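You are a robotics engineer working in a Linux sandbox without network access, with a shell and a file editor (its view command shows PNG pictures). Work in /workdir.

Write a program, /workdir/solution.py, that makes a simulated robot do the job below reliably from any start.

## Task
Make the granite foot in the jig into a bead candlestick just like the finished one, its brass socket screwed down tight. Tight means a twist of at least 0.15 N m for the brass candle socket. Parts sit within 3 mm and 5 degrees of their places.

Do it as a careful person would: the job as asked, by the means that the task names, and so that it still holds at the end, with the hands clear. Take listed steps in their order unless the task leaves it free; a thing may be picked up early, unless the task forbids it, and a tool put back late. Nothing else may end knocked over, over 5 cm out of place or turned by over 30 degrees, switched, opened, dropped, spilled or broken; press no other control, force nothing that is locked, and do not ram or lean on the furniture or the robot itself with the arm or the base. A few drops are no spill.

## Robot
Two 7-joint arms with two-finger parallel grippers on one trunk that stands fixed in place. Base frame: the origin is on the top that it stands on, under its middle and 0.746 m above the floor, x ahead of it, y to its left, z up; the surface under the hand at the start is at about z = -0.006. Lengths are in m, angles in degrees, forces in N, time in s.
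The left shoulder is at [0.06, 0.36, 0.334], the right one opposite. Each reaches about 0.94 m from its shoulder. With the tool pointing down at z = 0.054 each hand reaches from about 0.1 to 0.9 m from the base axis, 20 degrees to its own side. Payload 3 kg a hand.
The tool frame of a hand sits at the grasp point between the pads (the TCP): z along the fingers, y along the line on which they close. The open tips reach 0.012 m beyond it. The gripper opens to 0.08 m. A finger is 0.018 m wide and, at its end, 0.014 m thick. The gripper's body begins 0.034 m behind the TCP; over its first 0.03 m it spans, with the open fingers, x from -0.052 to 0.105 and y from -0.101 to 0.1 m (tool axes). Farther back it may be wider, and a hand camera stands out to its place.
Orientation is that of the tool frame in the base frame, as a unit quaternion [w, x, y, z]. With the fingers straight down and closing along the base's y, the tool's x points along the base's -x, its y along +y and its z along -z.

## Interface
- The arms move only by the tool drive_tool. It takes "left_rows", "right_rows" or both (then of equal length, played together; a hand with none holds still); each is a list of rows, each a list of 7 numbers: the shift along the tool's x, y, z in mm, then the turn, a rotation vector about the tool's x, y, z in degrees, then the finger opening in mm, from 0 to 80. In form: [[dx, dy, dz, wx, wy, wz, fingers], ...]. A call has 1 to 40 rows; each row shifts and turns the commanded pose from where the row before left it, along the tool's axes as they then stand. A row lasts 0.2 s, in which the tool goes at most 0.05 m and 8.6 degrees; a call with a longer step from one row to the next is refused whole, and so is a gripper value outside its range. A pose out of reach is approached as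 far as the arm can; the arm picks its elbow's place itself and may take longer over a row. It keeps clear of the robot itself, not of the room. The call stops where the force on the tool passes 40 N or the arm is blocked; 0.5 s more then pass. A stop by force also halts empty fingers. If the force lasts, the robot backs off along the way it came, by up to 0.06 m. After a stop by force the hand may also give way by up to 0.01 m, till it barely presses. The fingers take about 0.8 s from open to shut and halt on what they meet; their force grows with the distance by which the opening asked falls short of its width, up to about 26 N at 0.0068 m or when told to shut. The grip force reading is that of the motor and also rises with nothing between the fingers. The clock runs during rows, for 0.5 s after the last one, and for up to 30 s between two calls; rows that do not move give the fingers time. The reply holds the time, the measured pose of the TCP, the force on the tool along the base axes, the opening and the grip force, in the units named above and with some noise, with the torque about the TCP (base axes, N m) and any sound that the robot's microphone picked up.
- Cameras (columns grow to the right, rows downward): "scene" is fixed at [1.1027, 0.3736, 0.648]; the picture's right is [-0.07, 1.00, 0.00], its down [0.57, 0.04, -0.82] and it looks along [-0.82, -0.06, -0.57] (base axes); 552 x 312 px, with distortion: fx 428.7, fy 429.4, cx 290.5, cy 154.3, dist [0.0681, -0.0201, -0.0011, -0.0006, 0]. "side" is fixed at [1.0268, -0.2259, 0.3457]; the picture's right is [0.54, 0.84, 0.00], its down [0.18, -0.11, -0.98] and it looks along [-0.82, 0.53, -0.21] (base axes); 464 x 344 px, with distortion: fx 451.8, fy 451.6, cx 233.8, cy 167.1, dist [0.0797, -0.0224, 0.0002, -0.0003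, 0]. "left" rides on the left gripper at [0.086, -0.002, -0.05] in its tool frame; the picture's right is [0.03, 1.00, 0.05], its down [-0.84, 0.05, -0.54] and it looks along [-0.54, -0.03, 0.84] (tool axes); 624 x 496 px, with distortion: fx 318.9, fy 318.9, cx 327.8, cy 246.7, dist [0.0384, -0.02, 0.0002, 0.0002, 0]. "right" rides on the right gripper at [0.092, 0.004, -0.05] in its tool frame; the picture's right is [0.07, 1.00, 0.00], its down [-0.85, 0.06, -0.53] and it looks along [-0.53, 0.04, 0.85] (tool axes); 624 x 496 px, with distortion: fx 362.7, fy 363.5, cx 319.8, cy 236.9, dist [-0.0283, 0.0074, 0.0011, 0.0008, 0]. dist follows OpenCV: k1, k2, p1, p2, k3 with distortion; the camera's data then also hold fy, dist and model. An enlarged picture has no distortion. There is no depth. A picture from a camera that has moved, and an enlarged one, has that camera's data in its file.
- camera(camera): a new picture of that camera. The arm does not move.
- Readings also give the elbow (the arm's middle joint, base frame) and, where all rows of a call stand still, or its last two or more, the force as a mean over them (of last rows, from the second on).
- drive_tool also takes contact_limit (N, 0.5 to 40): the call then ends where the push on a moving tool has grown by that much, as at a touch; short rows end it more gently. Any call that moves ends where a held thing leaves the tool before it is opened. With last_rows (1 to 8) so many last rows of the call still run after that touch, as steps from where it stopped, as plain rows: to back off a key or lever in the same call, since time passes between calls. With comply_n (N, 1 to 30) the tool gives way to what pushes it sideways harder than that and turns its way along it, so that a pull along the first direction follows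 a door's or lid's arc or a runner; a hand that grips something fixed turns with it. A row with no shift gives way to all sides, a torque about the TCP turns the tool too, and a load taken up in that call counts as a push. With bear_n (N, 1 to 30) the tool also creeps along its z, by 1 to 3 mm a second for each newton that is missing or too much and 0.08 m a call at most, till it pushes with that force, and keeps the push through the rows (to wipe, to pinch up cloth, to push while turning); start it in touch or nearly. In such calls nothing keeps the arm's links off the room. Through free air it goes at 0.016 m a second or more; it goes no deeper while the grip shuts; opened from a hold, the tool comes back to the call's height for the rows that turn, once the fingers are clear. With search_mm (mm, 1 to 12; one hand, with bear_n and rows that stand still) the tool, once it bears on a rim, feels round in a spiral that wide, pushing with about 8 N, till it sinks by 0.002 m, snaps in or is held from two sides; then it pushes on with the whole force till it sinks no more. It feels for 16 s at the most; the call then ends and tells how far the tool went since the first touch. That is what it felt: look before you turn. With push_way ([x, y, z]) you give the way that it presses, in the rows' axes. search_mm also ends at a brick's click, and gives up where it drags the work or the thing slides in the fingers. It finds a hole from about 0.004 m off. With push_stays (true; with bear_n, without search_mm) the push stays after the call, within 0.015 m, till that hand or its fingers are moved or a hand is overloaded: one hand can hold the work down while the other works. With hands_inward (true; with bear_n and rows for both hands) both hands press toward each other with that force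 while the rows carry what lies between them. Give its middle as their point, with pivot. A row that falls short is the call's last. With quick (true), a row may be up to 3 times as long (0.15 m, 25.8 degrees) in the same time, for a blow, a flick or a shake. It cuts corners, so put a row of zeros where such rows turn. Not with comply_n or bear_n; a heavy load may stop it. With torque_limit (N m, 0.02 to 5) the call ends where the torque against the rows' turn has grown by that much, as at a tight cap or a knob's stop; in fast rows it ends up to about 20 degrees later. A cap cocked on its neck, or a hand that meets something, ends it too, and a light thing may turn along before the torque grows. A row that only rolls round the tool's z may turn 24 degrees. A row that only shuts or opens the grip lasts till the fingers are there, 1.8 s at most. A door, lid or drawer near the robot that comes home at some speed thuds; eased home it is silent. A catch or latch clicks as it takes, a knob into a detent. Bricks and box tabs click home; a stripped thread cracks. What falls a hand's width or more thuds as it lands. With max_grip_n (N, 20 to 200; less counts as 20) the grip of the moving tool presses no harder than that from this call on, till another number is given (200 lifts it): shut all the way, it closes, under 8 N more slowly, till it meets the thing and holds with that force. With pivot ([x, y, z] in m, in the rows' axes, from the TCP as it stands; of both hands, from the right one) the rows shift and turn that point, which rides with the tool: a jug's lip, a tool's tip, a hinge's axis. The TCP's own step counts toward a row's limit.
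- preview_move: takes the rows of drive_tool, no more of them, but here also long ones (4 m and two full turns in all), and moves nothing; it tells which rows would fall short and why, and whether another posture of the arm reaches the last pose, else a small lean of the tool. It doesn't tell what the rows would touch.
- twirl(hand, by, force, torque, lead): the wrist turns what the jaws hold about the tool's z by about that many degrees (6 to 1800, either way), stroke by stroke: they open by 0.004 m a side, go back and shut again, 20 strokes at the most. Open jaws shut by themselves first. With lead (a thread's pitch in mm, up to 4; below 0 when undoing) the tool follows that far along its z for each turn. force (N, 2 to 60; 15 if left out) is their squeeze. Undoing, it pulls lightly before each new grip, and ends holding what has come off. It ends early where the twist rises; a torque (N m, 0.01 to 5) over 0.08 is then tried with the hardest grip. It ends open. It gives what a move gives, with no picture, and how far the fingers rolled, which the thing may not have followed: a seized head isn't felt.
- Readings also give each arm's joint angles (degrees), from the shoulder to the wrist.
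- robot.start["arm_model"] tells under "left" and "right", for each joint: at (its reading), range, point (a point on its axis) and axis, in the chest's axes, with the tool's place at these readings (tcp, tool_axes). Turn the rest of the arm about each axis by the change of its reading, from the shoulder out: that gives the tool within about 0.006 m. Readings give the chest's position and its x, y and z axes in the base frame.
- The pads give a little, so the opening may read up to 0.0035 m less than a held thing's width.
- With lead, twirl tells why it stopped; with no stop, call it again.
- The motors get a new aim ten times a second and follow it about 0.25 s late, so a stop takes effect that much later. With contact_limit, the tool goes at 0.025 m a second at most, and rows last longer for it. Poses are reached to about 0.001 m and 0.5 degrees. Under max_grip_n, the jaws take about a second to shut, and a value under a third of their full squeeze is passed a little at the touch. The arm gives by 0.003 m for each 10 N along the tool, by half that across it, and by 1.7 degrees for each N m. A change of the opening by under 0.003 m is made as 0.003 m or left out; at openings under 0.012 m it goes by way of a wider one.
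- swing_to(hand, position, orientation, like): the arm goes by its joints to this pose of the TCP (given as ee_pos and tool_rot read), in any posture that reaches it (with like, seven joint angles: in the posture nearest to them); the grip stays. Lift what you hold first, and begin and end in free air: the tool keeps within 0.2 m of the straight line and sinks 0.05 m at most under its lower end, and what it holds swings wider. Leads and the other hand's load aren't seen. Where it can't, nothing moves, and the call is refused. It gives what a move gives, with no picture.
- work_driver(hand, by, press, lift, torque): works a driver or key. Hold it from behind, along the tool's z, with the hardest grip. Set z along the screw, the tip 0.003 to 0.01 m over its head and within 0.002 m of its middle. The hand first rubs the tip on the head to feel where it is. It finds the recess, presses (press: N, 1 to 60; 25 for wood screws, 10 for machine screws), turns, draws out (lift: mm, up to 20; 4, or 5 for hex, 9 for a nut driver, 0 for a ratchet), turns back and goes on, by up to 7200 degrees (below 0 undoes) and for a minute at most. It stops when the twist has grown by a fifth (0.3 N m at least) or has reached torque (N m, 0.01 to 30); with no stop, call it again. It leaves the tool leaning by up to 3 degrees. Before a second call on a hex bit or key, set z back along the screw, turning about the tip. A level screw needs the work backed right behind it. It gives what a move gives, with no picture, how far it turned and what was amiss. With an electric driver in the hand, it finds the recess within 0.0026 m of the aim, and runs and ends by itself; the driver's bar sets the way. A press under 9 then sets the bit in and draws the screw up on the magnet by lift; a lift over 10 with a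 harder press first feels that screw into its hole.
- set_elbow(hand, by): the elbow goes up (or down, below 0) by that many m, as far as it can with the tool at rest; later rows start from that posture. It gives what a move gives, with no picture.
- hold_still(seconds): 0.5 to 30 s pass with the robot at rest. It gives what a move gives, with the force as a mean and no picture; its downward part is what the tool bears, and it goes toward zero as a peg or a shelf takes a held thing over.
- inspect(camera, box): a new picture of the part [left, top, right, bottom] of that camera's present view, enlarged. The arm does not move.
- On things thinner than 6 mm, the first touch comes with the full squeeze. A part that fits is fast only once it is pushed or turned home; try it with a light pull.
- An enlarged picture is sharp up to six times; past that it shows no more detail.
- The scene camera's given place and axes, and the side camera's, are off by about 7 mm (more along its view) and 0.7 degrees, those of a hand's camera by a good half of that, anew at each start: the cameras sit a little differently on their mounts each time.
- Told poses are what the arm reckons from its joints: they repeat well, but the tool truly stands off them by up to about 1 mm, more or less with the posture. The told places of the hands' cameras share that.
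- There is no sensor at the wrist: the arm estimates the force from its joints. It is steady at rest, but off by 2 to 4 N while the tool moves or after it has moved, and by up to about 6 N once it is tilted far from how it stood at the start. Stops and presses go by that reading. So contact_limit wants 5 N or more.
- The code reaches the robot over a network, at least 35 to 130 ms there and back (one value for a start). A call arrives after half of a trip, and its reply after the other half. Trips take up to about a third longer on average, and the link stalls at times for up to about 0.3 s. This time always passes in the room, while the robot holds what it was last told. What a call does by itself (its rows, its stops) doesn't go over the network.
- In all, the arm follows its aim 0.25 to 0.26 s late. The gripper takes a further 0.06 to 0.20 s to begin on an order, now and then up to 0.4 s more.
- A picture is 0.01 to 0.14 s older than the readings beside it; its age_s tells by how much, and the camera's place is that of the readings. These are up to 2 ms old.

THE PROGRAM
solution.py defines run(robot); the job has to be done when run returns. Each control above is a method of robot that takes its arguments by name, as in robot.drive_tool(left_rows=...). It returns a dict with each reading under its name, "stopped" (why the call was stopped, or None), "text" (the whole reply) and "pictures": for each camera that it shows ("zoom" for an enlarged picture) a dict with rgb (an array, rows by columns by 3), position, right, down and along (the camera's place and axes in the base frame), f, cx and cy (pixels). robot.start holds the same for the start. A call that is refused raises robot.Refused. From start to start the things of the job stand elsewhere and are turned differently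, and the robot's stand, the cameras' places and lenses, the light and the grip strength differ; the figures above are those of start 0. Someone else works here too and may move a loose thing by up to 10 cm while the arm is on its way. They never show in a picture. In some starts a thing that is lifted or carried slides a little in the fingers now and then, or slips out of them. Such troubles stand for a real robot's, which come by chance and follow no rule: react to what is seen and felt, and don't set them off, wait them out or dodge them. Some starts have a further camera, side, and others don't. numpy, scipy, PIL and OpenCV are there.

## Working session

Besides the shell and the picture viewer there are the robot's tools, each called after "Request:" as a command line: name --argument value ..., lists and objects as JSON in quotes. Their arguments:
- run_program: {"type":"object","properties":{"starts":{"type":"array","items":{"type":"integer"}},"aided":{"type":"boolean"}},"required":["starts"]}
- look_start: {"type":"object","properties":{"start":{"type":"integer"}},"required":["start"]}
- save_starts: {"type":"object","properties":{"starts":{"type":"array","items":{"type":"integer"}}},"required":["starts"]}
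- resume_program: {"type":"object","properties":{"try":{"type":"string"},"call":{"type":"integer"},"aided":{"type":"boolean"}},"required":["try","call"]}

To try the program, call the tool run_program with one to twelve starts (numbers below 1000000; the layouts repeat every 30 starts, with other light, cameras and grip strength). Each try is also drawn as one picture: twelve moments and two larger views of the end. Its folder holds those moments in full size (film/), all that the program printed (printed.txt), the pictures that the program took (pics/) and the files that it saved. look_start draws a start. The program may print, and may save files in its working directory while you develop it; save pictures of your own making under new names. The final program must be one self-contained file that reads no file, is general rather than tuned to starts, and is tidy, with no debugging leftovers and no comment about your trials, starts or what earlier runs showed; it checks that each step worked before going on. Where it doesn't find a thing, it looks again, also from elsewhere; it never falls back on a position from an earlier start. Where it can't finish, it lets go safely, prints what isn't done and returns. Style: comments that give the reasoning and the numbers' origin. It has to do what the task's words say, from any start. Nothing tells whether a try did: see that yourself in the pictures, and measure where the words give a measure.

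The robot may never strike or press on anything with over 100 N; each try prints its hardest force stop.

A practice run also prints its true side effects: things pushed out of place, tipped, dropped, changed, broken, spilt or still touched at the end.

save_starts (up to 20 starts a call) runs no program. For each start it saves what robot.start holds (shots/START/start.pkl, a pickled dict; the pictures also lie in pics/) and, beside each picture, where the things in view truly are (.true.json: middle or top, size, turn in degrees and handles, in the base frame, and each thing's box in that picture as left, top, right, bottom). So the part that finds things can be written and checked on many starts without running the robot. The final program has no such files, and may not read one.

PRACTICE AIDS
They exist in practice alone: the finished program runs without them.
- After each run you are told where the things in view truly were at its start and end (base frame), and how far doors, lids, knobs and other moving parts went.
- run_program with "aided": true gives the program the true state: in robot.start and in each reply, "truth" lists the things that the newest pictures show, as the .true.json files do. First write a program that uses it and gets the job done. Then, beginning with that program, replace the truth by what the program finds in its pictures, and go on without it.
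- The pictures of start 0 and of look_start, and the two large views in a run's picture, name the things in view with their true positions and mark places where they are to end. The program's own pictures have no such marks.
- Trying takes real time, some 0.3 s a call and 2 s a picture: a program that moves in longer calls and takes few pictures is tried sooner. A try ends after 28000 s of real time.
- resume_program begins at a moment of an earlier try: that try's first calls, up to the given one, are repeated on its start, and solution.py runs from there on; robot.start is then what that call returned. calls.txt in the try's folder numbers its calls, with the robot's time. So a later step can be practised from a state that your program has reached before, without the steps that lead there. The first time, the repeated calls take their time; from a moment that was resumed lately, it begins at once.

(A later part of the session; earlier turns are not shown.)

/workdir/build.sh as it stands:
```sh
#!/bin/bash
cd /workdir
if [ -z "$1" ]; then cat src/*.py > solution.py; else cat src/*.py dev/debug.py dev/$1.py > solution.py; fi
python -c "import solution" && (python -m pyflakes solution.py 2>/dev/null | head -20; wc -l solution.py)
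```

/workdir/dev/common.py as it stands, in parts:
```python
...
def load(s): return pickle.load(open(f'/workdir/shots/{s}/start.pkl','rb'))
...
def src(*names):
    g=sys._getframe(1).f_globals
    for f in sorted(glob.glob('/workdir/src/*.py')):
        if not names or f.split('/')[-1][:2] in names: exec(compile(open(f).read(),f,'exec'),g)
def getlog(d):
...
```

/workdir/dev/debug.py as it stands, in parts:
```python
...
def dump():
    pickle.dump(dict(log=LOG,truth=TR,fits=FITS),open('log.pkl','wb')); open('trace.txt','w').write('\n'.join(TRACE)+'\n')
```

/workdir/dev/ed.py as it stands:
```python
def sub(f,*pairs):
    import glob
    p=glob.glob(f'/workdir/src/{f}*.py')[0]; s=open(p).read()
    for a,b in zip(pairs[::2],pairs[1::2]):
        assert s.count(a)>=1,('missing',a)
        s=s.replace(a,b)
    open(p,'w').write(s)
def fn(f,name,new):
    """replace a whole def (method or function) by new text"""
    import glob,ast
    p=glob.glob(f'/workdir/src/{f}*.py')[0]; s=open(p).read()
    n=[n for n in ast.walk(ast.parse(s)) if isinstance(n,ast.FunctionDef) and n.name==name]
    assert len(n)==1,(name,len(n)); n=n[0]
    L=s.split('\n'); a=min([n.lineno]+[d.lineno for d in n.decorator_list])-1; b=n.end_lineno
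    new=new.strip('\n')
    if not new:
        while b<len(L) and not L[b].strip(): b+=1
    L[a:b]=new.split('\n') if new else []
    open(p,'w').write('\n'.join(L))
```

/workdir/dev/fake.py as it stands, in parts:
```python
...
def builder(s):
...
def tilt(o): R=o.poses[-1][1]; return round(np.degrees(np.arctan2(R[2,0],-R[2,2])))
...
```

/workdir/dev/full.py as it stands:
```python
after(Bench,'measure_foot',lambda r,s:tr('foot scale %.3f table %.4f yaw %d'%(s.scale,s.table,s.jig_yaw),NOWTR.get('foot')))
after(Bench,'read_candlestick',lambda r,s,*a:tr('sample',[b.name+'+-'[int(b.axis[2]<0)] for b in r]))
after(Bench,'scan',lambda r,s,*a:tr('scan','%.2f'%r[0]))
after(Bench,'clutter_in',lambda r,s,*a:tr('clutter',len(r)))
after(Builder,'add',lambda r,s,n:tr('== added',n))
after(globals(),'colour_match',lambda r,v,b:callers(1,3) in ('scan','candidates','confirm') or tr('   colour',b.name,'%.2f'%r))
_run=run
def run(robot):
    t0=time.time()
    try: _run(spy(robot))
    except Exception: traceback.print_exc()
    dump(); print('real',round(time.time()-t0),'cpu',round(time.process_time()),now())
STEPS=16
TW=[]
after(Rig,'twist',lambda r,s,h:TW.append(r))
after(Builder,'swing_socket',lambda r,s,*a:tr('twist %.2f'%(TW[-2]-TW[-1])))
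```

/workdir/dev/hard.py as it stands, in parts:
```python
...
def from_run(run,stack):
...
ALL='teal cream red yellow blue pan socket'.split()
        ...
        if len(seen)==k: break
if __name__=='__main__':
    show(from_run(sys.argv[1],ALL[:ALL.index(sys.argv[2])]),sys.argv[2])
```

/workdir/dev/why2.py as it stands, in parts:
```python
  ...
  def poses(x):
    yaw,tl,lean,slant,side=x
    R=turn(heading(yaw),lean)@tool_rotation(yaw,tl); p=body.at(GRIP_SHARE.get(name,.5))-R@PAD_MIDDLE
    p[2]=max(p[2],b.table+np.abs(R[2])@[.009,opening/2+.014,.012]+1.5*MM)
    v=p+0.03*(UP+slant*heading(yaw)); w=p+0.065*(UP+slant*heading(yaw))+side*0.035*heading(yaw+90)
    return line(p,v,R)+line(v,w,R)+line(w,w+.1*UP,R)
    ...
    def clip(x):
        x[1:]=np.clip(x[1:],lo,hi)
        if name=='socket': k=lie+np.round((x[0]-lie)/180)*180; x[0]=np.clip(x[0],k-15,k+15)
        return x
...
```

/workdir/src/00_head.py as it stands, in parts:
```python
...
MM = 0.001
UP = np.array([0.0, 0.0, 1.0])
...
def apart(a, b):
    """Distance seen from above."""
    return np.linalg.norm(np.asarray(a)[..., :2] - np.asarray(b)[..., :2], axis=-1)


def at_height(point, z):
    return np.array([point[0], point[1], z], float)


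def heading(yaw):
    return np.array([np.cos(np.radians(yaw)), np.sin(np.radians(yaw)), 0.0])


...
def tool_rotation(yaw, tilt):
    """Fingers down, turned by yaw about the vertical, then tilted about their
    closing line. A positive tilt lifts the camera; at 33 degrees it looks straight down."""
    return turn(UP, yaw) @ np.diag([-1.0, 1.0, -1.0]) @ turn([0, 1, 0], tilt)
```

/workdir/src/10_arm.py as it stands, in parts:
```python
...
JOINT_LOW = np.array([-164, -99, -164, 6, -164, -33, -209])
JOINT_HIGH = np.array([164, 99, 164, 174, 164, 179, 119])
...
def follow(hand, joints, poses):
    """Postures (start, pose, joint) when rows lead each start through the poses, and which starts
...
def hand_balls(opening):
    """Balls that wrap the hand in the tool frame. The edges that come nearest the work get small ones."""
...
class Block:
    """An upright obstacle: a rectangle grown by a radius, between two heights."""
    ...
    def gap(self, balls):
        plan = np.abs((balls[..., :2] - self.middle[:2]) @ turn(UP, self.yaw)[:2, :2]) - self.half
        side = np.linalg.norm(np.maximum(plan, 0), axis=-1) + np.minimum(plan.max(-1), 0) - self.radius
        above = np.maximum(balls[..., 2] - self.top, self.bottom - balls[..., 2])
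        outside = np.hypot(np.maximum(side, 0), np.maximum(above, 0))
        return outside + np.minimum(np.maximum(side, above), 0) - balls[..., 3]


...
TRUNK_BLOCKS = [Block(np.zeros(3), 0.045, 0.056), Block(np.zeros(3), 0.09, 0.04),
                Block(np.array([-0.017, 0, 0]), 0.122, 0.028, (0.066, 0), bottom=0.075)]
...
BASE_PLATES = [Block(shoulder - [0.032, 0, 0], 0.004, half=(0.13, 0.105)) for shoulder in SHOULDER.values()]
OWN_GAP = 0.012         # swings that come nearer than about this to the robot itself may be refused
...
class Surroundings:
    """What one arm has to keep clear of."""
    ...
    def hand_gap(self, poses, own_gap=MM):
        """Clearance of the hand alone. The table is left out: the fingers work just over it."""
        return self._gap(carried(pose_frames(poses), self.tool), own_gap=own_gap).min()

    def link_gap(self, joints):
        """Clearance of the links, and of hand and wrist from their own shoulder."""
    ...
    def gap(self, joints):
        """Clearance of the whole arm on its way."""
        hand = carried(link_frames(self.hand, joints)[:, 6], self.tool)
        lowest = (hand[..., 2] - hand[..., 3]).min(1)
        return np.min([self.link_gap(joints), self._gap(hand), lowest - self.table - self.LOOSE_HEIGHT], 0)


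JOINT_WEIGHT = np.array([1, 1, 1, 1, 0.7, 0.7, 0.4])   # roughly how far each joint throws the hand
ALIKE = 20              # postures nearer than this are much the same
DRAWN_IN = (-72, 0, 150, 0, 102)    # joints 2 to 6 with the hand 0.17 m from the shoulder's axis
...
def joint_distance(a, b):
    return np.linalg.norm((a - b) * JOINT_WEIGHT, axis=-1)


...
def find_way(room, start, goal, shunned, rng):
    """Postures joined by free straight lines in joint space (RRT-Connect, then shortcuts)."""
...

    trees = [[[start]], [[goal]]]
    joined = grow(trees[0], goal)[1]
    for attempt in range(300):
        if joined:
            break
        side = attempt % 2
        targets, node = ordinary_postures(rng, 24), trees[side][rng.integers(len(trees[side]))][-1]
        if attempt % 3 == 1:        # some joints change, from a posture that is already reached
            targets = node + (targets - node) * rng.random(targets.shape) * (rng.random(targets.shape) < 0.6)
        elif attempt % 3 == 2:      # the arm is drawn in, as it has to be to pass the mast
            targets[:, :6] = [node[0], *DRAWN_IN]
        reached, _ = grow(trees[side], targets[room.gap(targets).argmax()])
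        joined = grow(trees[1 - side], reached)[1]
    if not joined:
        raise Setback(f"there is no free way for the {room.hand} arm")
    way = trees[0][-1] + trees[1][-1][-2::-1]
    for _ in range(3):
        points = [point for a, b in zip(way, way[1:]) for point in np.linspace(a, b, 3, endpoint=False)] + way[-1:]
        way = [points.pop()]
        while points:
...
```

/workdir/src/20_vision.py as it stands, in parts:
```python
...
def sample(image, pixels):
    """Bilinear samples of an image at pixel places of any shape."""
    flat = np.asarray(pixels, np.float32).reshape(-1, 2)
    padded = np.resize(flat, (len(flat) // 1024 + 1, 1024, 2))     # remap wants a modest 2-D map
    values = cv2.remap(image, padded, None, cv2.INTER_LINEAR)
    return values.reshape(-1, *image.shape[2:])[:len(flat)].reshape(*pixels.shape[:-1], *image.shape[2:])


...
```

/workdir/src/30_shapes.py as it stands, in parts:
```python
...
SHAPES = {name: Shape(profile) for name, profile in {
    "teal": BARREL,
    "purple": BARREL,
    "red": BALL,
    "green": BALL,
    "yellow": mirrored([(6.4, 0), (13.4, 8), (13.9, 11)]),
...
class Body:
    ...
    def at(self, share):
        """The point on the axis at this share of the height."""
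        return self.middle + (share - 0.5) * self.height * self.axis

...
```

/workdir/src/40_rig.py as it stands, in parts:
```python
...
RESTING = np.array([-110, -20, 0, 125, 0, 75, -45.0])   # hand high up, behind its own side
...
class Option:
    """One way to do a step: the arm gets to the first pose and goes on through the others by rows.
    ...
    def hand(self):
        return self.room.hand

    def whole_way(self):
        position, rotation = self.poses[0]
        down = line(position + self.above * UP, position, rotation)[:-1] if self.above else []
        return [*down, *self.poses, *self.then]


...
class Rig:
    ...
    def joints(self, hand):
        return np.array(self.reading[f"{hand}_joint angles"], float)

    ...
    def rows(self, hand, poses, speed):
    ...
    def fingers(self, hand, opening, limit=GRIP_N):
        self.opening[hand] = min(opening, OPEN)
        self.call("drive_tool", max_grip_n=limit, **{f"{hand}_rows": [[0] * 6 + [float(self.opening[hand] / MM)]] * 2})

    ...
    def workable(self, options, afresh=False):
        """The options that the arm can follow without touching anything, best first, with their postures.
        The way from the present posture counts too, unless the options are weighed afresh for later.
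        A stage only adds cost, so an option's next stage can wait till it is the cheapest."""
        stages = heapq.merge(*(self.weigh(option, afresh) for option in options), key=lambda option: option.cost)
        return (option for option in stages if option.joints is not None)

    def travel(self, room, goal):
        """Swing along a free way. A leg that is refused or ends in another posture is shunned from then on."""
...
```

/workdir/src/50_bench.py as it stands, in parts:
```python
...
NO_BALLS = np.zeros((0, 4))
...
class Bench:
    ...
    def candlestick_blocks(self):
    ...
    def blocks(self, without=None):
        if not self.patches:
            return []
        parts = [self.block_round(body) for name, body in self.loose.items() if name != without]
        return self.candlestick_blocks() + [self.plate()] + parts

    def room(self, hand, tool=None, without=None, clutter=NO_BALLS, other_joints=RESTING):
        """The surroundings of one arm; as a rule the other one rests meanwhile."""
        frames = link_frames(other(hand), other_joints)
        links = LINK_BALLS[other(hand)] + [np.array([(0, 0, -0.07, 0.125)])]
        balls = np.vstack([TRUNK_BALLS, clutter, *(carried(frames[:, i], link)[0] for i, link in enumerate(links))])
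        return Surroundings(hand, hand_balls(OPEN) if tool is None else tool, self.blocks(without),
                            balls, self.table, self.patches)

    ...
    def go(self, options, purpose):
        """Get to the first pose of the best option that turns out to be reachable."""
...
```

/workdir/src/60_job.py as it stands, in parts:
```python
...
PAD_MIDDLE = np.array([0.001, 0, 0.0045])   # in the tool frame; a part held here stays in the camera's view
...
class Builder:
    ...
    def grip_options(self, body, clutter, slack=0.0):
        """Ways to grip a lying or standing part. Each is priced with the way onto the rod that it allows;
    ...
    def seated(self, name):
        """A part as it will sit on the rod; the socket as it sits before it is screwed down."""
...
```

```bash
cd /workdir/dev && cat debug.py; cat resume.py; cat > t2.py <<'E'
from common import *
src()
import glob,os
for d in sorted(glob.glob('/workdir/runs/0*_start*')):
    r=os.path.basename(d)
    if int(r[:3])<20 or not os.path.exists(d+'/trace.txt') or not os.path.exists(d+'/log.pkl'): continue
    L=[e for e in getlog(r)['log'] if e.get('truth')]
    for i,(a,b) in enumerate(zip(L,L[1:])):
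        for n in a['truth']:
            if n in b['truth']:
                p,q=np.array(a['truth'][n]['centre']),np.array(b['truth'][n]['centre'])
                if 0.01<apart(p,q)<0.12 and abs(p[2]-q[2])<0.002 and p[2]<0.03 and a['truth'][n]['tilt']==b['truth'][n]['tilt']: print(r,i,b['tag'][:14],n,p[:2],q[:2],'%.3f'%apart(p,q),a['truth'][n]['yaw'],b['truth'][n]['yaw'])
E
python t2.py | tail -40
```

```text
# ---- dev only
import pickle, time, traceback, functools, sys
LOG=[]; TR={}; DBG={}; TRACE=[]; FITS=[]; NOWTR={}
np.set_printoptions(suppress=True,linewidth=200)
def _kind(n): return {'enamel':'pan','brass':'socket','granite':'foot','finished':'sample','sample':'sign'}.get(n.split()[0],n.split()[0]) if any(w in n for w in ('clay bead','drip pan','candle','granite foot','sample sign')) else n
def callers(n=2,skip=2):
    f=sys._getframe(skip); names=[]
    while f:
        if f.f_code.co_name not in ('enlarged','close_up','<listcomp>','<genexpr>','wrapped','run','<module>','_run','<lambda>','inspect','keep') and f.f_code.co_filename.endswith('solution.py'): names.append(f.f_code.co_name)
        f=f.f_back
    return '<'.join(names[:n])
def _truth(rep):
    for t in rep.get('truth') or []: NOWTR[_kind(t['name'])]=t; TR.setdefault(t['name'],t)
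def spy(robot):
    def keep(hand,rep):
        _truth(rep)
        p=dict(list(rep['pictures'].values())[0]); p['rgb']=cv2.imencode('.png',p['rgb'],[cv2.IMWRITE_PNG_COMPRESSION,1])[1] if not JPG else cv2.imencode('.jpg',p['rgb'],[cv2.IMWRITE_JPEG_QUALITY,95,cv2.IMWRITE_JPEG_SAMPLING_FACTOR,cv2.IMWRITE_JPEG_SAMPLING_FACTOR_444])[1]
        rig=DBG.get('rig'); rd=rig.reading if rig else robot.start
        LOG.append(dict(tag=callers(),pic=p,hand=hand,err=rig.mount_error[hand].copy() if rig else None,t=rd['t'],
            truth=dict(NOWTR),reading={k:v for k,v in rd.items() if k.startswith(HANDS)}))
        return rep
    _truth(robot.start)
    class R:
        def __getattr__(s,k): return getattr(robot,k)
        def camera(s,camera): return keep(camera,robot.camera(camera=camera)) if camera in HANDS else robot.camera(camera=camera)
        def inspect(s,camera,box): return keep(camera,robot.inspect(camera=camera,box=box))
    return R()
JPG=True
def after(owner,name,fn):
    old=getattr(owner,name) if isinstance(owner,type) else owner[name]
    @functools.wraps(old)
    def wrapped(*a,**k):
        r=old(*a,**k)
        try: fn(r,*a,**k)
        except Exception as e: TRACE.append('HOOK ERROR %s %r'%(name,e))
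        return r
    setattr(owner,name,wrapped) if isinstance(owner,type) else owner.__setitem__(name,wrapped)
def now(): return '%d/%d'%(DBG['rig'].reading['t'] if 'rig' in DBG else 0,len(LOG))
def tr(*a): TRACE.append(now()+' '+' '.join(map(str,a)))
def mm(v): return (np.asarray(v)*1000).round(1)
def vs(b):
    t=NOWTR.get({'thread':'foot','post':'foot','collar':'foot','crown':'socket'}.get(b.name,b.name))
    if not t: return ''
    if b.name in ('thread','post','sample','crown'): return 'err %s'%mm(b.at(1)-np.r_[t['centre'][:2],t['foot_top_z'][1]])
    return 'err %s'%mm(b.middle-t['centre'])
def bs(b): return '%s at %s axis %s s %.3f %s'%(b.name,mm(b.middle),b.axis.round(2),b.scale,vs(b))
after(Rig,'__init__',lambda r,s,*a:DBG.update(rig=s))
after(Bench,'__init__',lambda r,s,*a:DBG.update(bench=s))
after(Builder,'__init__',lambda r,s,*a:DBG.update(builder=s))
after(Rig,'enlarged',lambda r,*a:setattr(r,'idx',len(LOG)-1))
after(Rig,'calibrate',lambda r,s,h,*a:tr('cal',h,mm(s.mount_error[h])))
def _fit(r,views,*a,**k):
    b,f=r; FITS.append(([getattr(v,'idx',-1) for v in views],b.name,b.shape.profile,b.middle.copy(),b.axis.copy(),b.scale,f)); tr('fit',callers(2,3),FITS[-1][0],'found %.2f'%f,bs(b))
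after(globals(),'fit_body',_fit)
def _call(r,s,control,**k):
    _truth(s.reading); DBG['n']=DBG.get('n',0)+1
    h=k.get('hand') or next((h for h in HANDS if h+'_rows' in k),'left')
    if r or s.reading.get('heard') or control=='twirl' or 'contact_limit' in k or 'max_grip_n' in k or 'bear_n' in k:
        tr(' ',control,callers(2,3),'at',mm(s.pose(h)[0]),'w %.1f'%(s.width(h)*1000),'g',s.reading[h+'_gripper_force'],'F',s.reading[h+'_wrist_force'],(r or '')[:70],s.reading.get('heard') or '',s.reading.get('fingers rolled') or '',(s.reading['strokes'],s.joints(h)[6]) if 'strokes' in s.reading else '')
after(Rig,'call',_call)
def _sw(r,s,h,j):
    if not r: tr('!! missed swing',h,j.round(),'now',s.joints(h).round())
after(Rig,'swing',_sw)
def _go(o,s,opts,purpose):
    R=o.poses[-1][1]
    tr('went',purpose,o.hand,'cost %.1f'%o.cost,'tilt %.0f'%np.degrees(np.arctan2(R[2,0],-R[2,2])),o.detail if not isinstance(o.detail,Body) else '',o.joints.round(),'gap %.1f'%(o.room.hand_gap(o.poses)*1e3),'above %.2f'%o.above if o.above else '')
after(Bench,'go',_go)
def _sb(s,m): Exception.__init__(s,m); tr('!!',callers(2,2),str(m)[:250])
Setback.__init__=_sb
def dump():
    pickle.dump(dict(log=LOG,truth=TR,fits=FITS),open('log.pkl','wb')); open('trace.txt','w').write('\n'.join(TRACE)+'\n')
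def _run(robot):
    import re
    cfg=eval(open('/workdir/dev/resume.cfg').read())
    D=pickle.load(open(f"/workdir/runs/{cfg['run']}/log.pkl",'rb')); L=D['log']; T=L[-1]['truth']
    B=Builder(robot); b=B.bench
    for e in L:
        if e['err'] is not None: B.rig.mount_error[e['hand']]=e['err']
    l=[l for l in open(f"/workdir/runs/{cfg['run']}/trace.txt") if 'foot scale' in l][0].split()
    sc=b.scale=float(l[3]); b.table=float(l[5]); b.jig_yaw=float(l[7])
    b.post=Body('post',POST,at_height(T['foot']['centre'],b.table+(SLAB_HEIGHT+PLATE_HEIGHT+POST.height/2)*sc),UP,sc)
    S=T['sample']; b.sample=Body('sample',CROWN,at_height(S['centre'],S['foot_top_z'][1]-0.02),UP,1)
    b.middle,b.patches=b.post.middle,[(b.post.middle,WORK_RADIUS)]
    for h in HANDS: B.rig.opening[h]=B.rig.width(h)
    for n in cfg['stack']: b.stack.append(B.seated(n))
    try: exec(cfg['do'],{**globals(),**locals()})
    except Exception: traceback.print_exc()
    B.finish()
025_start35 97 confirm<pick yellow [ 0.234 -0.289] [ 0.184 -0.255] 0.060 27.0 30.0
025_start38 64 confirm<pick teal [ 0.116 -0.237] [ 0.09  -0.173] 0.069 -2.0 -3.0
025_start40 71 confirm<pick teal [ 0.387 -0.461] [ 0.457 -0.501] 0.081 -170.0 -171.0
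025_start55 48 read_candlesti letter d block [0.531 0.555] [0.62 0.55] 0.089 58.0 -102.0
025_start55 79 confirm<pick letter d block [0.62 0.55] [0.531 0.555] 0.089 -102.0 58.0
029_start31 135 confirm<pick letter d block [ 0.446 -0.233] [ 0.369 -0.31 ] 0.109 -77.0 100.0
029_start45 68 confirm<pick teal [0.365 0.487] [0.392 0.562] 0.080 -119.0 -118.0
029_start54 126 confirm<pick letter d block [ 0.396 -0.694] [ 0.304 -0.758] 0.112 -88.0 59.0
029_start55 79 quarters<scan letter d block [0.531 0.555] [0.62 0.55] 0.089 58.0 -102.0
029_start55 95 put_on_rod<add letter d block [0.62 0.55] [0.531 0.555] 0.089 -102.0 58.0
029_start57 83 confirm<pick cream [ 0.106 -0.232] [ 0.014 -0.232] 0.092 -37.0 -34.0
032_start58 64 quarters<scan teal [ 0.662 -0.22 ] [ 0.717 -0.23 ] 0.056 -86.0 -85.0
032_start71 88 confirm<pick red [ 0.04  -0.088] [ 0.088 -0.025] 0.079 62.0 62.0
032_start72 115 quarters<scan pan [0.482 0.29 ] [0.546 0.352] 0.089 -2.0 -2.0
032_start73 84 quarters<scan cream [-0.19   4.776] [-0.211  4.77 ] 0.022 26.0 136.0
032_start73 85 quarters<scan cream [-0.211  4.77 ] [-0.234  4.772] 0.023 136.0 171.0
032_start73 86 quarters<scan cream [-0.234  4.772] [-0.256  4.783] 0.025 171.0 -46.0
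032_start73 87 confirm<best_c cream [-0.256  4.783] [-0.206  4.887] 0.115 -46.0 170.0
032_start73 88 confirm<pick cream [-0.206  4.887] [-0.273  4.848] 0.078 170.0 -121.0
032_start80 103 confirm<pick yellow [0.403 0.057] [0.458 0.074] 0.058 47.0 54.0
032_start85 109 confirm<pick blue [0.286 0.114] [0.315 0.071] 0.052 -159.0 -158.0
032_start85 138 quarters<scan letter d block [0.531 0.555] [0.62 0.55] 0.089 58.0 -102.0
034_start73 66 confirm<pick teal [0.202 0.092] [0.113 0.112] 0.091 -74.0 -76.0
034_start73 136 on_seat<add pan [ 0.192 -0.27 ] [ 0.251 -0.182] 0.106 -76.0 -63.0
034_start80 105 quarters<scan red [ 0.199 -0.159] [ 0.222 -0.257] 0.101 -35.0 -26.0
034_start85 93 confirm<pick letter d block [0.531 0.555] [0.62 0.55] 0.089 58.0 -102.0
034_start88 97 confirm<pick red [ 0.451 -0.103] [ 0.405 -0.058] 0.064 -113.0 -112.0
035_start91 28 quarters<scan pan [0.421 0.548] [0.448 0.551] 0.027 9.0 5.0
035_start91 53 quarters<scan pan [0.448 0.549] [0.475 0.558] 0.028 12.0 18.0
035_start91 66 quarters<scan pan [0.474 0.558] [0.479 0.544] 0.015 17.0 12.0
036_start91 58 quarters<scan pan [0.417 0.55 ] [0.421 0.592] 0.042 15.0 -20.0
036_start91 84 quarters<scan pan [0.413 0.591] [0.42 0.56] 0.032 -16.0 -18.0
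038_start91 63 quarters<scan pan [0.415 0.551] [0.403 0.57 ] 0.022 28.0 14.0
038_start91 74 quarters<scan pan [0.403 0.57 ] [0.394 0.59 ] 0.022 14.0 5.0
043_start88 25 quarters<scan blue [ 0.245 -0.093] [ 0.254 -0.07 ] 0.025 68.0 63.0
044_start100 84 confirm<pick red [ 0.248 -0.321] [ 0.192 -0.396] 0.094 -157.0 -157.0
044_start104 115 quarters<scan pan [ 0.626 -0.44 ] [ 0.655 -0.504] 0.070 97.0 97.0
044_start105 90 confirm<pick red [0.354 0.419] [0.375 0.476] 0.061 -65.0 -64.0
044_start95 123 confirm<pick pan [ 0.432 -0.056] [ 0.445 -0.13 ] 0.075 94.0 93.0
044_start99 64 confirm<pick teal [ 0.318 -0.02 ] [ 0.386 -0.007] 0.069 -50.0 -50.0
```

```bash
cd /workdir/dev && sed -n 455,476p ../runs/044_start100/trace.txt | cut -c1-220; grep -n "" ../runs/044_start100/calls.txt | sed -n 120,150p | cut -c1-150; cat > t2.py <<'E'
from hard import *
B=from_run('044_start100',ALL[:2])
b=B.bench
print({k:(v.middle.round(3),v.axis.round(2)) for k,v in b.loose.items()},b.post.middle,b.sample.middle,b.sample.at(1))
for slack in (0,4*MM):
    k=0
    for o in B.rig.workable(B.grip_options(b.loose['red'],NO_BALLS,slack),afresh=True):
        R=o.poses[-1][1]
        print(slack,o.hand,'%.1f'%o.cost,tilt(o),'yaw',round(np.degrees(np.arctan2(-R[0,1],R[1,1]))),o.joints.round(),'above',o.above,'hand gap %.1f'%(o.room.hand_gap(o.whole_way())*1e3),'own %.1f'%(o.room.hand_gap(o.whole_way(),OWN_GAP)*1e3),'link %.1f'%(o.room.link_gap(o.joints[None])[0]*1e3),(o.poses[0][0]-o.poses[-1][0]).round(3))
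        k+=1
        if k==6: break
E
python t2.py
```

```text
290/92 fit locate<fit_resting [91] found 0.28 red at [ 194.5 -398.    13.6] axis [-0.86  0.5  -0.01] s 1.022 err [ 2.5 -2.   0.6]
290/92 fit locate<fit_resting [91] found 0.25 red at [ 194.6 -397.9   13.6] axis [-0.95  0.32  0.02] s 1.022 err [ 2.6 -1.9  0.6]
290/92 fit locate<fit_resting [91] found 0.30 red at [ 194.3 -396.9   13.6] axis [ 0.88  0.48 -0.02] s 1.008 err [ 2.3 -0.9  0.6]
290/92    colour red 0.91
290/92 scan 0.70
290/92 clutter 19
308/92 !! call<swing swing_to was refused: it found no way there; nothing moved
308/92 !! missed swing left [ 47.  55.  35.  90.  -7.  28. -59.] now [ 62.  -2.   5. 113.  10.  69. -10.]
308/92 !! travel<travel the left arm would not swing there
308/92 !! go<pick could not get into place to grip the red part: the left arm would not swing there
321/92 !! call<swing swing_to was refused: it found no way there; nothing moved
321/92 !! missed swing left [ 44.  60.  40.  86. -16.  31. -56.] now [ 57.  16.  14. 105.   3.  58. -23.]
321/92 !! travel<travel the left arm would not swing there
341/92 !! missed swing left [-38.  -2.  15. 109. -18.  87. -50.] now [-20.  -2.  -2. 108. -19.  87. -50.]
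354/92 !! missed swing right [ 39.   1. -34. 140. -93.  12. -58.] now [ 20.   1. -16. 140. -93.  13. -58.]
374/92 !! call<swing swing_to was refused: it found no way there; nothing moved
374/92 !! missed swing right [  3.   7.   9. 164. 158. -21. -11.] now [  7.  10.  -0. 157. 115. -16. -12.]
374/92 !! travel<travel the right arm would not swing there
374/92 !! go<pick could not get into place to grip the red part: the right arm would not swing there
379/92 went look down right cost 1.0 tilt 33 330 [-17. -50.  -1. 158.   7. 105.  13.] gap 45.0 
379/97 fit locate<fit_resting [96] found 0.66 red at [ 192.6 -395.6   12.1] axis [-0.01 -0.    1.  ] s 1.015 err [ 0.6  0.4 -0.9]
379/97 fit locate<fit_resting [96] found 0.28 red at [ 192.5 -394.4   13.6] axis [-0.03  1.   -0.01] s 1.013 err [0.5 1.6 0.6]
120:120 165.0 s inspect
121:121 167.4 s drive_tool
122:122 167.4 s inspect
123:123 167.8 s inspect
124:124 169.8 s drive_tool
125:125 171.8 s drive_tool
126:126 172.9 s drive_tool
127:127 178.3 s drive_tool
128:128 179.4 s drive_tool
129:129 184.8 s drive_tool
130:130 186.7 s drive_tool
131:131 186.8 s inspect
132:132 188.5 s swing_to
133:133 188.6 s inspect
134:134 188.6 s inspect
135:135 188.7 s inspect
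136:136 188.7 s inspect
137:137 190.9 s inspect
138:138 202.8 s swing_to
139:139 202.8 s preview_move
140:140 204.4 s drive_tool
141:141 204.4 s inspect
142:142 205.4 s drive_tool
143:143 208.8 s drive_tool
144:144 210.5 s drive_tool
145:145 213.1 s drive_tool
146:146 214.8 s swing_to
147:147 214.9 s preview_move
148:148 214.9 s inspect
149:149 216.7 s drive_tool
150:150 216.7 s inspect
{'green': (array([ 0.527, -0.286,  0.012]), array([0.01, 0.  , 1.  ])), 'yellow': (array([ 0.21 , -0.259,  0.01 ]), array([ 0.57, -0.27,  0.78])), 'blue': (array([ 0.28 , -0.385,  0.009]), array([-0.02,  0.01, -1.  ])), 'pan': (array([ 0.432, -0.112,  0.003]), array([-0.,  0.,  1.])), 'socket': (array([ 0.308, -0.176,  0.012]), array([0.99, 0.16, 0.  ])), 'purple': (array([ 0.62 , -0.474,  0.011]), array([ 0.01, -0.02,  1.  ])), 'red': (array([ 0.193, -0.395,  0.012]), array([-0.01, -0.  ,  1.  ]))} [ 0.359     -0.261      0.0977433] [ 0.178 -0.474  0.165] [ 0.178 -0.474  0.185]
0 left 8.8 -28 yaw -133 [ 46.  58.  37.  86. -11.  30. -59.] above 0 hand gap 2.5 own -7.4 link 26.2 [0.009 0.01  0.065]
0 right 16.1 -24 yaw -132 [  71.   29.  -61.  157. -159.  -29.  -59.] above 0 hand gap 2.7 own -8.3 link 21.2 [0.023 0.025 0.065]
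0.004 left 7.9 -28 yaw -135 [ 48.  57.  35.  85.  -5.  32. -65.] above 0 hand gap 5.2 own -5.2 link 19.7 [0.011 0.011 0.065]
0.004 left 8.0 -28 yaw -133 [ 42.  56.  38.  91. -10.  30. -62.] above 0 hand gap 6.2 own -2.7 link 45.0 [0.03  0.032 0.065]
0.004 left 8.2 -24 yaw -133 [ 46.  57.  36.  86. -14.  33. -56.] above 0 hand gap 6.2 own -3.8 link 29.0 [0.018 0.019 0.065]
0.004 left 8.4 -24 yaw -132 [ 41.  57.  40.  89. -20.  33. -53.] above 0 hand gap 6.0 own -5.0 link 45.0 [0.03  0.033 0.065]
0.004 left 8.5 -28 yaw -135 [ 44.  59.  39.  87. -12.  32. -62.] above 0 hand gap 5.1 own -5.1 link 34.4 [0.018 0.018 0.065]
0.004 left 8.7 -28 yaw -132 [ 37.  50.  41.  96.  -8.  31. -62.] above 0.04 hand gap 5.7 own -5.3 link 45.0 [0.047 0.052 0.065]
```

```bash
cd /workdir/dev && cat > mc.py <<'E'
from hard import *
import pickle
def case(i):
    rng=np.random.default_rng(i)
    while True:
        s=int(rng.integers(30)); B,T=builder(s)
        if B and 'sample' in T and all(n in T for n in ALL): break
    b=B.bench; k=int(rng.integers(7)); n=ALL[k]
    if hasattr(b,'sample_yaw'): b.sample_yaw=T['sample']['yaw']
    for m in ALL[:k]: b.stack.append(B.seated(m)); b.loose.pop(m)
    body=b.loose[n]; sh=SHAPES[n]
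    ang=np.radians(rng.choice({'socket':[18,18,0,90],'pan':[90],'blue':[90,90,14],'yellow':[90,41]}.get(n,[90,90,0])))
    above=b.scale*((sh.profile-[0,sh.height/2])@[np.cos(ang),-np.sin(ang)]).max()
    body.axis=heading(rng.uniform(0,360))*np.cos(ang)+UP*np.sin(ang)
    while True:
        p=at_height(body.middle+rng.uniform(.05,.1)*heading(rng.uniform(0,360)),b.table+above)
        ball=np.array([p[0],p[1],0.0,body.radius])
        if min(k.gap(ball) for k in b.blocks(n)+TRUNK_BLOCKS+BASE_PLATES)>0.01: break
    body.middle=p
    tall=min(k.gap(ball) for k in b.candlestick_blocks()+TRUNK_BLOCKS)
    return B,s,n,tall
def solve(B,n):
    for slack in (0,4*MM):
        if slack: B.bench.patches.append((B.bench.loose[n].middle,0.2))
        failed=[]
        for o in B.rig.workable(B.grip_options(B.bench.loose[n],NO_BALLS,slack),afresh=True):
            if any(joint_distance(o.joints,j)<ALIKE for j in failed): continue
            try: find_way(B.bench.room(o.hand),RESTING,o.joints,[],B.rig.rng); return o,slack,len(failed)
            except Setback: failed.append(o.joints)
            if len(failed)==4: break
    return None,slack,len(failed)
def report(i,B,s,n,tall):
    t0=time.time(); o,slack,f=solve(B,n); body=B.bench.loose[n]
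    head='%d L%d %s %s ax %s tall %.0f'%(i,s,n,body.middle[:2].round(3),body.axis.round(1),tall*1e3)
    if o is None: print(head,'NONE noway',f,flush=True); return
    room=replace(o.room,blocks=[],tool=o.room.tool+[0,0,0,slack]); own=room.hand_gap(o.whole_way(),0)
    print(head,'OK' if own>0.012 and not f and not slack and o.cost<14 else 'HARD',o.hand[0],'c%.1f'%o.cost,'t',tilt(o),'fetch'*bool(o.detail),'slack'*bool(slack),'noway',f,'own %.0f'%(own*1e3),o.joints.round().astype(int),'%.0fs'%(time.time()-t0),flush=True)
if __name__=='__main__':
    for i in eval(sys.argv[1]):
        c=case(i)
        if c[3]<0.075: report(i,*c)
E
export OMP_NUM_THREADS=1 OPENBLAS_NUM_THREADS=1; (timeout 560 python mc.py "range(0,600,2)" > o1.txt 2>&1 & timeout 560 python mc.py "range(1,600,2)" > o2.txt 2>&1; wait); cat o1.txt o2.txt | grep -c OK; tail -qn1 o1.txt o2.txt; cat o1.txt o2.txt | grep -v OK | tr -s ' '
```

```text
143
490 L15 red [0.325 0.471] ax [ 0. -0.  1.] tall 31 HARD l c14.4 t 4 fetch  noway 0 own 45 [  -2   13  -33  151 -146  -17  -71] 10s
395 L13 teal [0.24  0.029] ax [ 0.8 -0.6  0. ] tall 29 OK r c12.0 t 40 fetch  noway 0 own 45 [ 60  28   2 120   7  72   7] 2s
24 L11 red [-0.029 -0.118] ax [-0.9 -0.5 0. ] tall 49 HARD l c14.4 t 28 fetch noway 0 own 21 [ 56 33 40 123 -6 54 40] 6s
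112 L5 teal [ 0.384 -0.404] ax [ 0.3 -1. 0. ] tall 69 HARD l c7.6 t -20 noway 1 own 45 [ 88 55 -26 83 40 29 -26] 6s
322 L2 red [ 0.067 -0.086] ax [-0. 0. 1.] tall 36 HARD l c1.9 t 40 noway 0 own 11 [ 72 19 2 136 51 51 31] 7s
368 L29 red [0.081 0.2 ] ax [-0. -0. 1.] tall 56 HARD r c8.7 t 8 noway 0 own 9 [ 41 33 48 120 -30 50 31] 11s
442 L16 yellow [0.171 0.224] ax [0.6 0.4 0.7] tall 30 HARD r c10.0 t 52 slack noway 0 own 1 [61 57 13 71 17 97 31] 6s
454 L11 teal [ 0.111 -0.014] ax [-0.2 1. 0. ] tall 41 HARD l c6.6 t 44 noway 0 own 7 [ 81 15 -1 126 5 82 4] 3s
490 L15 red [0.325 0.471] ax [ 0. -0. 1.] tall 31 HARD l c14.4 t 4 fetch noway 0 own 45 [ -2 13 -33 151 -146 -17 -71] 10s
53 L22 teal [ 0.26 -0.388] ax [-0.5 0.9 0. ] tall 14 HARD r c14.9 t 48 fetch noway 1 own 45 [-17 10 21 158 -22 61 -2] 9s
65 L5 teal [ 0.396 -0.45 ] ax [-0. 0. 1.] tall 34 HARD r c2.9 t 40 noway 1 own 45 [ -1 5 -10 162 -135 29 -14] 11s
107 L3 blue [ 0.203 -0.389] ax [-1. -0. 0.2] tall 55 HARD r c15.0 t 52 fetch noway 0 own 45 [-79 25 66 159 -30 70 19] 5s
119 L28 blue [ 0.232 -0.342] ax [ 0.4 -0.9 0.2] tall 28 HARD r c19.7 t -4 fetch slack noway 0 own 7 [ 16 3 8 168 152 -9 -74] 5s
143 L27 red [ 0.22 -0.332] ax [-1. -0. 0.] tall 35 HARD l c15.1 t -24 fetch noway 0 own 5 [ 69 40 9 108 17 10 -38] 3s
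151 L21 yellow [ 0.012 -0.078] ax [-0.2 -0.7 0.7] tall 10 NONE noway 4
167 L23 teal [0.166 0.228] ax [-0.9 -0.4 0. ] tall 67 HARD r c5.0 t 40 noway 0 own 3 [67 41 5 90 24 80 34] 3s
171 L23 teal [0.153 0.226] ax [-1. -0.3 0. ] tall 60 HARD r c2.9 t 40 noway 0 own 9 [69 41 3 97 33 70 37] 3s
245 L29 red [0.099 0.226] ax [0. 0. 1.] tall 34 HARD l c6.7 t 48 slack noway 0 own 11 [-11 6 49 166 17 55 10] 35s
319 L27 cream [ 0.064 -0.183] ax [-0.3 1. 0. ] tall 75 HARD l c6.4 t -12 noway 0 own 9 [ 19 46 69 130 -75 43 64] 3s
331 L3 red [ 0.201 -0.287] ax [-0. 1. 0.] tall 56 HARD l c4.3 t -28 noway 0 own 9 [ 58 38 19 119 1 -1 -26] 4s
389 L5 teal [ 0.414 -0.391] ax [-0. 0. 1.] tall 57 HARD r c3.3 t 40 noway 1 own 45 [-41 24 45 140 -45 68 -5] 11s
```

```bash
cd /workdir && grep -n "" runs/044_start100/calls.txt | awk '$2>285 && $2<325' | cut -c1-100; cat > dev/exp_own.py <<'E'
rig=B.rig; hand='left'; P=np.array([0.1925,-0.3955,0.014])
room=b.room(hand,hand_balls(0.044)); room.blocks=[]
rig.fingers(hand,0.044)
for yaw,tilt in [(-133,-28),(-133,-15),(-150,-28),(-170,-28),(-110,-28),(47,40),(30,40),(10,40),(70,40),(47,20)]:
    R=tool_rotation(yaw,tilt); p=P-R@PAD_MIDDLE
    try: b.go([Option(b.room(hand),[(p+0.25*UP,R)])],'test')
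    except Setback as e: print(yaw,tilt,e); continue
    poses=[(p+z*UP,R) for z in np.arange(0.24,-0.001,-0.02)]
    t=robot.preview_move(**rig.rows(hand,poses,1.0))['text']
    track,_=follow(hand,rig.joints(hand),poses)
    print(yaw,tilt,rig.joints(hand).round(),'hand',[round(room.hand_gap([q],0)*1e3) for q in poses],'link',(room.link_gap(track[0])*1e3+12).round(),'\n   ',t[:420])
E
echo "dict(run='044_start100',stack=['teal','cream'],do=open('/workdir/dev/exp_own.py').read())" > dev/resume.cfg; cat dev/full.py dev/resume.py > dev/res.py; ./build.sh res
```

```text
181:181 286.1 s swing_to
182:182 287.9 s swing_to
183:183 290.7 s swing_to
184:184 290.8 s inspect
185:185 290.8 s inspect
186:186 290.9 s inspect
187:187 290.9 s inspect
188:188 291.5 s inspect
189:189 291.9 s inspect
190:190 308.5 s swing_to
191:191 321.0 s swing_to
192:192 323.7 s swing_to
193:193 323.8 s preview_move
2281 solution.py
```

Request:
resume_program --try "044_start100" --call 189 --aided true

```text
start 100: the program ran to its end; ended at 303 s after 8 calls; force stops 0; side effects: none; picture: runs/045_start100/film.png
truly, at the start (base frame, m): teal clay bead middle [0.387, -0.461, 0.011], turned -170.0 degrees; cream clay bead middle [0.542, -0.349, 0.008], turned -78.0 degrees; red clay bead middle [0.248, -0.321, 0.013], turned -157.0 degrees; yellow clay bead middle [0.209, -0.257, 0.009], turned 42.0 degrees; blue clay bead middle [0.282, -0.381, 0.009], turned -134.0 degrees; enamel drip pan middle [0.432, -0.11, 0.003], turned 21.0 degrees; brass candle socket middle [0.307, -0.174, 0.012], turned -172.0 degrees; sample sign middle [0.306, -0.55, 0.018], turned -157.0 degrees; purple clay bead middle [0.621, -0.475, 0.011], turned 136.0 degrees; finished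 candlestick middle [0.178, -0.474, 0.091], turned 160.0 degrees; green clay bead middle [0.526, -0.284, 0.013], turned 180.0 degrees; granite foot middle [0.359, -0.262, 0.088], turned 137.0 degrees
truly, at the end (base frame, m): teal clay bead middle [0.359, -0.261, 0.047], turned -160.0 degrees; cream clay bead middle [0.359, -0.262, 0.071], turned -9.0 degrees; red clay bead middle [0.192, -0.396, 0.013], turned -157.0 degrees; yellow clay bead middle [0.209, -0.257, 0.009], turned 42.0 degrees; blue clay bead middle [0.282, -0.381, 0.009], turned -134.0 degrees; enamel drip pan middle [0.432, -0.11, 0.003], turned 21.0 degrees; brass candle socket middle [0.307, -0.174, 0.012], turned -172.0 degrees
-133 -28 could not get into place to test: no posture is clear
-133 -15 could not get into place to test: no posture is clear
-150 -28 could not get into place to test: no posture is clear
-170 -28 could not get into place to test: no posture is clear
-110 -28 could not get into place to test: no posture is clear
47 40 could not get into place to test: no posture is clear
30 40 could not get into place to test: no posture is clear
10 40 could not get into place to test: no posture is clear
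70 40 could not get into place to test: no posture is clear
47 20 could not get into place to test: no posture is clear
real 9 cpu 1 302/2
```

```bash
cd /workdir && cat > dev/exp_own.py <<'E'
rig=B.rig; hand='left'; P=np.array([0.1925,-0.3955,0.014])
rig.fingers(hand,0.044)
for j1 in (-110,-158):
  b.travel('right',np.r_[j1,RESTING[1:]]); print('right',rig.joints('right'))
  room=b.room(hand,hand_balls(0.044),other_joints=rig.joints('right')); room.blocks=[]
  for yaw,tilt in [(-133,-28),(-133,-15),(-150,-28),(-170,-28),(47,40),(30,40),(10,40),(47,20)]:
    R=tool_rotation(yaw,tilt); p=P-R@PAD_MIDDLE; s=p+[0.13,0.1,0.13]
    try: b.go([Option(b.room(hand),[(s,R)])],'test') if j1==-110 else b.travel(hand,next(rig.workable([Option(b.room(hand),[(s,R)])])).joints)
    except Setback as e: print(yaw,tilt,e); continue
    poses=[(q,R) for q in np.linspace(s,p+0.06*UP,6)[1:]]+[(p+z*UP,R) for z in (0.04,0.02,0)]
    t=robot.preview_move(**rig.rows(hand,poses,1.0))['text']
    track,_=follow(hand,rig.joints(hand),poses)
    print(yaw,tilt,track[0,-1].round(),'hand',[round(room.hand_gap([q],0)*1e3) for q in poses],'link',(room.link_gap(track[0])*1e3+12).round(),'\n   ',t[:420])
E
echo ok
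```

```text
ok
```

Request:
resume_program --try "044_start100" --call 189 --aided true

```text
start 100: the program ran to its end; ended at 318 s after 21 calls; force stops 0; side effects: none; picture: runs/046_start100/film.png
truly, at the start (base frame, m): teal clay bead middle [0.387, -0.461, 0.011], turned -170.0 degrees; cream clay bead middle [0.542, -0.349, 0.008], turned -78.0 degrees; red clay bead middle [0.248, -0.321, 0.013], turned -157.0 degrees; yellow clay bead middle [0.209, -0.257, 0.009], turned 42.0 degrees; blue clay bead middle [0.282, -0.381, 0.009], turned -134.0 degrees; enamel drip pan middle [0.432, -0.11, 0.003], turned 21.0 degrees; brass candle socket middle [0.307, -0.174, 0.012], turned -172.0 degrees; sample sign middle [0.306, -0.55, 0.018], turned -157.0 degrees; purple clay bead middle [0.621, -0.475, 0.011], turned 136.0 degrees; finished candlestick middle [0.178, -0.474, 0.091], turned 160.0 degrees; green clay bead middle [0.526, -0.284, 0.013], turned 180.0 degrees; granite foot middle [0.359, -0.262, 0.088], turned 137.0 degrees
truly, at the end (base frame, m): teal clay bead middle [0.359, -0.261, 0.047], turned -160.0 degrees; cream clay bead middle [0.359, -0.262, 0.071], turned -9.0 degrees; red clay bead middle [0.192, -0.396, 0.013], turned -157.0 degrees; yellow clay bead middle [0.209, -0.257, 0.009], turned 42.0 degrees; blue clay bead middle [0.282, -0.381, 0.009], turned -134.0 degrees; enamel drip pan middle [0.432, -0.11, 0.003], turned 21.0 degrees; brass candle socket middle [0.307, -0.174, 0.012], turned -172.0 degrees
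right [-106.1  -20.    -3.4  124.9   -1.1   75.1  -44.2]
-133 -28 [ 74.  59.   5.  78.  37.  33. -87.] hand [45, 45, 45, 45, 11, 8, 8, 4] link [ 57.  41.  14.  -9. -25. -16.  -8.  -9.] 
    left hand would fall short: row 5 (row 5: the arm would meet the robot's body; short by 0.036 m and 0.0 degrees; no clear posture reaches the last pose from here)
-133 -15 [ 75.  61.   4.  73.  14.  38. -66.] hand [45, 45, 45, 35, 3, -1, -1, -1] link [ 51.  25.   2. -16. -26. -25. -26. -27.] 
    left hand would fall short: row 4, 5 (row 4: the arm would meet the robot's body; short by 0.01 m and 0.0 degrees; no clear posture reaches the last pose from here)
-150 -28 could not get into place to test: no posture is clear
-170 -28 could not get into place to test: no posture is clear
47 40 could not get into place to test: no posture is clear
30 40 could not get into place to test: no posture is clear
10 40 could not get into place to test: no posture is clear
47 20 could not get into place to test: no posture is clear
right [-152.5  -20.1   -4.7  124.9   -1.7   75.2  -43.5]
-133 -28 [ 70.  60.  10.  78.  30.  31. -84.] hand [45, 45, 45, 45, 11, 8, 8, 4] link [57. 57. 55. 27. -2. -5. -5. -5.] 
    left hand would fall short: row 5 (row 5: the arm would meet the other arm; short by 0.034 m and 0.0 degrees; no clear posture reaches the last pose from here)
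-133 -15 [ 76.  61.   3.  73.  15.  39. -67.] hand [45, 45, 45, 35, 3, -1, -1, -1] link [ 57.  55.  27.   2. -27. -30. -28. -28.] 
    left hand would fall short: row 4, 5 (row 4: the arm would meet the other arm; short by 0.021 m and 0.0 degrees; no clear posture reaches the last pose from here)
Traceback (most recent call last):
  File "solution.py", line 2279, in _run
    try: exec(cfg['do'],{**globals(),**locals()})
         ~~~~^^^^^^^^^^^^^^^^^^^^^^^^^^^^^^^^^^^^
  File "<string>", line 8, in <module>
StopIteration
real 19 cpu 1 317/2
```

```bash
cd /workdir/dev && cat > t2.py <<'E'
from mc import *
G=[]
def collect(B,n,k=4):
    seen=[]
    for o in B.rig.workable(B.grip_options(B.bench.loose[n],NO_BALLS,0),afresh=True):
        if any(joint_distance(o.joints,j)<ALIKE for j in seen): continue
        seen.append(o.joints); r=B.bench.room(o.hand)
        G.append((dict(hand=r.hand,tool=r.tool,blocks=[vars(b) for b in r.blocks],balls=r.balls,table=r.table,patches=r.patches),o.joints))
        if len(seen)==k: break
for i in (112,53,65,389,151,119,490,245,319,107):
    B,s,n,_=case(i); collect(B,n)
collect(from_run('044_start97',ALL[:6]),'socket',8)
collect(from_run('044_start100',ALL[:2]),'red',8)
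pickle.dump(G,open('goals.pkl','wb')); print(len(G))
E
cat > rrt.py <<'E'
from fake import *
import pickle
G=pickle.load(open('goals.pkl','rb')); bad=0; T=0
for i,(r,j) in enumerate(G):
    room=Surroundings(**{**r,'blocks':[Block(**b) for b in r['blocks']]}); t0=time.time()
    try: w=find_way(room,RESTING,j,[],np.random.default_rng(1)); n=len(w)
    except Setback: n='NO'; bad+=1
    T+=time.time()-t0
    if n=='NO' or len(sys.argv)>1: print(i,room.hand,j.round().astype(int),'gap %.0f'%(room.gap(j[None])[0]*1e3),n,'%.1fs'%(time.time()-t0))
print('bad',bad,'of',len(G),'time %.0f'%T)
E
export OMP_NUM_THREADS=1; python t2.py && python rrt.py
```

```text
46
3 right [  79   39  -70  145 -145  -22 -125] gap 23 NO 3.0s
4 right [  98   39  -40  164  145  -12 -197] gap 13 NO 3.5s
12 right [  3   5 -10 161 146  28  13] gap 26 NO 2.6s
16 right [  65  -10   32  166 -149    5 -194] gap 10 NO 2.3s
17 left [148  58 -54 103  24  93 -35] gap 8 NO 2.9s
18 right [  79   -3   22  171 -142   17 -194] gap 7 NO 2.7s
19 right [-110    9 -152  164 -161    4 -188] gap 7 NO 2.7s
21 left [ -23   12  -13  151 -145  -15  -80] gap 20 NO 2.5s
23 left [ 87  68 -81 162  79  68 100] gap 16 NO 3.6s
24 left [  84   13  -33  165 -149  -23  -14] gap 11 NO 2.6s
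25 left [ 104   12  -48  166 -149  -21  -23] gap 19 NO 2.7s
26 left [  68   15  -20  163 -150  -25   -8] gap 9 NO 2.7s
27 left [ -73  -18  131  164 -147  -28  -29] gap 13 NO 2.7s
30 right [ 144   19  -63  161 -147  -25  -50] gap 20 NO 3.0s
31 left [-152  -46 -122  125  -76   38   64] gap 24 NO 2.7s
33 right [-92  36  73 160 -40  74  28] gap 12 NO 3.2s
36 right [  16  -32  102  161 -144  -13 -128] gap 16 NO 3.1s
37 right [  25  -42  105  160 -144  -15   64] gap 16 NO 3.1s
38 right [  13  -25  104  161 -152  -11   55] gap 15 NO 3.0s
39 right [  30  -48   89  163 -138  -19   46] gap 12 NO 2.5s
40 left [-141  -70 -107  111  -72  100    7] gap 3 NO 2.7s
41 left [ 45  64  68 107 -67  99   4] gap 2 NO 3.1s
42 right [  28  -35   88  161 -155  -17 -122] gap 7 NO 2.6s
43 right [ -2 -14 135 163 144 -10 -50] gap 11 NO 3.4s
45 right [  71   29  -61  157 -159  -29  -59] gap 21 NO 3.4s
bad 25 of 46 time 85
```

```bash
cd /workdir/dev && cat > e.py <<'E'
from ed import *
sub('10','''        if attempt % 3 == 1:        # some joints change, from a posture that is already reached
            targets = node + (targets - node) * rng.random(targets.shape) * (rng.random(targets.shape) < 0.6)
        elif attempt % 3 == 2:      # the arm is drawn in, as it has to be to pass the mast
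            targets[:, :6] = [node[0], *DRAWN_IN]
''','''        if attempt % 5 == 1:        # some joints change, from a posture that is already reached
            targets = node + (targets - node) * rng.random(targets.shape) * (rng.random(targets.shape) < 0.6)
        elif attempt % 5 == 2:      # the arm is drawn in, as it has to be to pass the mast
            targets[:, :6] = [node[0], *DRAWN_IN]
        elif attempt % 5 > 2:       # a short step on from the clearest posture so far leads out of a tight corner
            nodes = np.array([way[-1] for way in trees[side]])
            node = nodes[(room.gap(nodes) + 0.01 * rng.random(len(nodes))).argmax()]
            targets = np.clip(node + rng.normal(0, 8 / JOINT_WEIGHT, (48, 7)), JOINT_LOW + 5, JOINT_HIGH - 5)
''')
E
PYTHONPATH=. python e.py; export OMP_NUM_THREADS=1; python rrt.py
```

```text
17 left [148  58 -54 103  24  93 -35] gap 8 NO 4.6s
19 right [-110    9 -152  164 -161    4 -188] gap 7 NO 4.3s
31 left [-152  -46 -122  125  -76   38   64] gap 24 NO 3.7s
36 right [  16  -32  102  161 -144  -13 -128] gap 16 NO 5.3s
37 right [  25  -42  105  160 -144  -15   64] gap 16 NO 4.8s
38 right [  13  -25  104  161 -152  -11   55] gap 15 NO 4.7s
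39 right [  30  -48   89  163 -138  -19   46] gap 12 NO 4.2s
40 left [-141  -70 -107  111  -72  100    7] gap 3 NO 3.9s
42 right [  28  -35   88  161 -155  -17 -122] gap 7 NO 4.9s
43 right [ -2 -14 135 163 144 -10 -50] gap 11 NO 5.1s
bad 10 of 46 time 61
```

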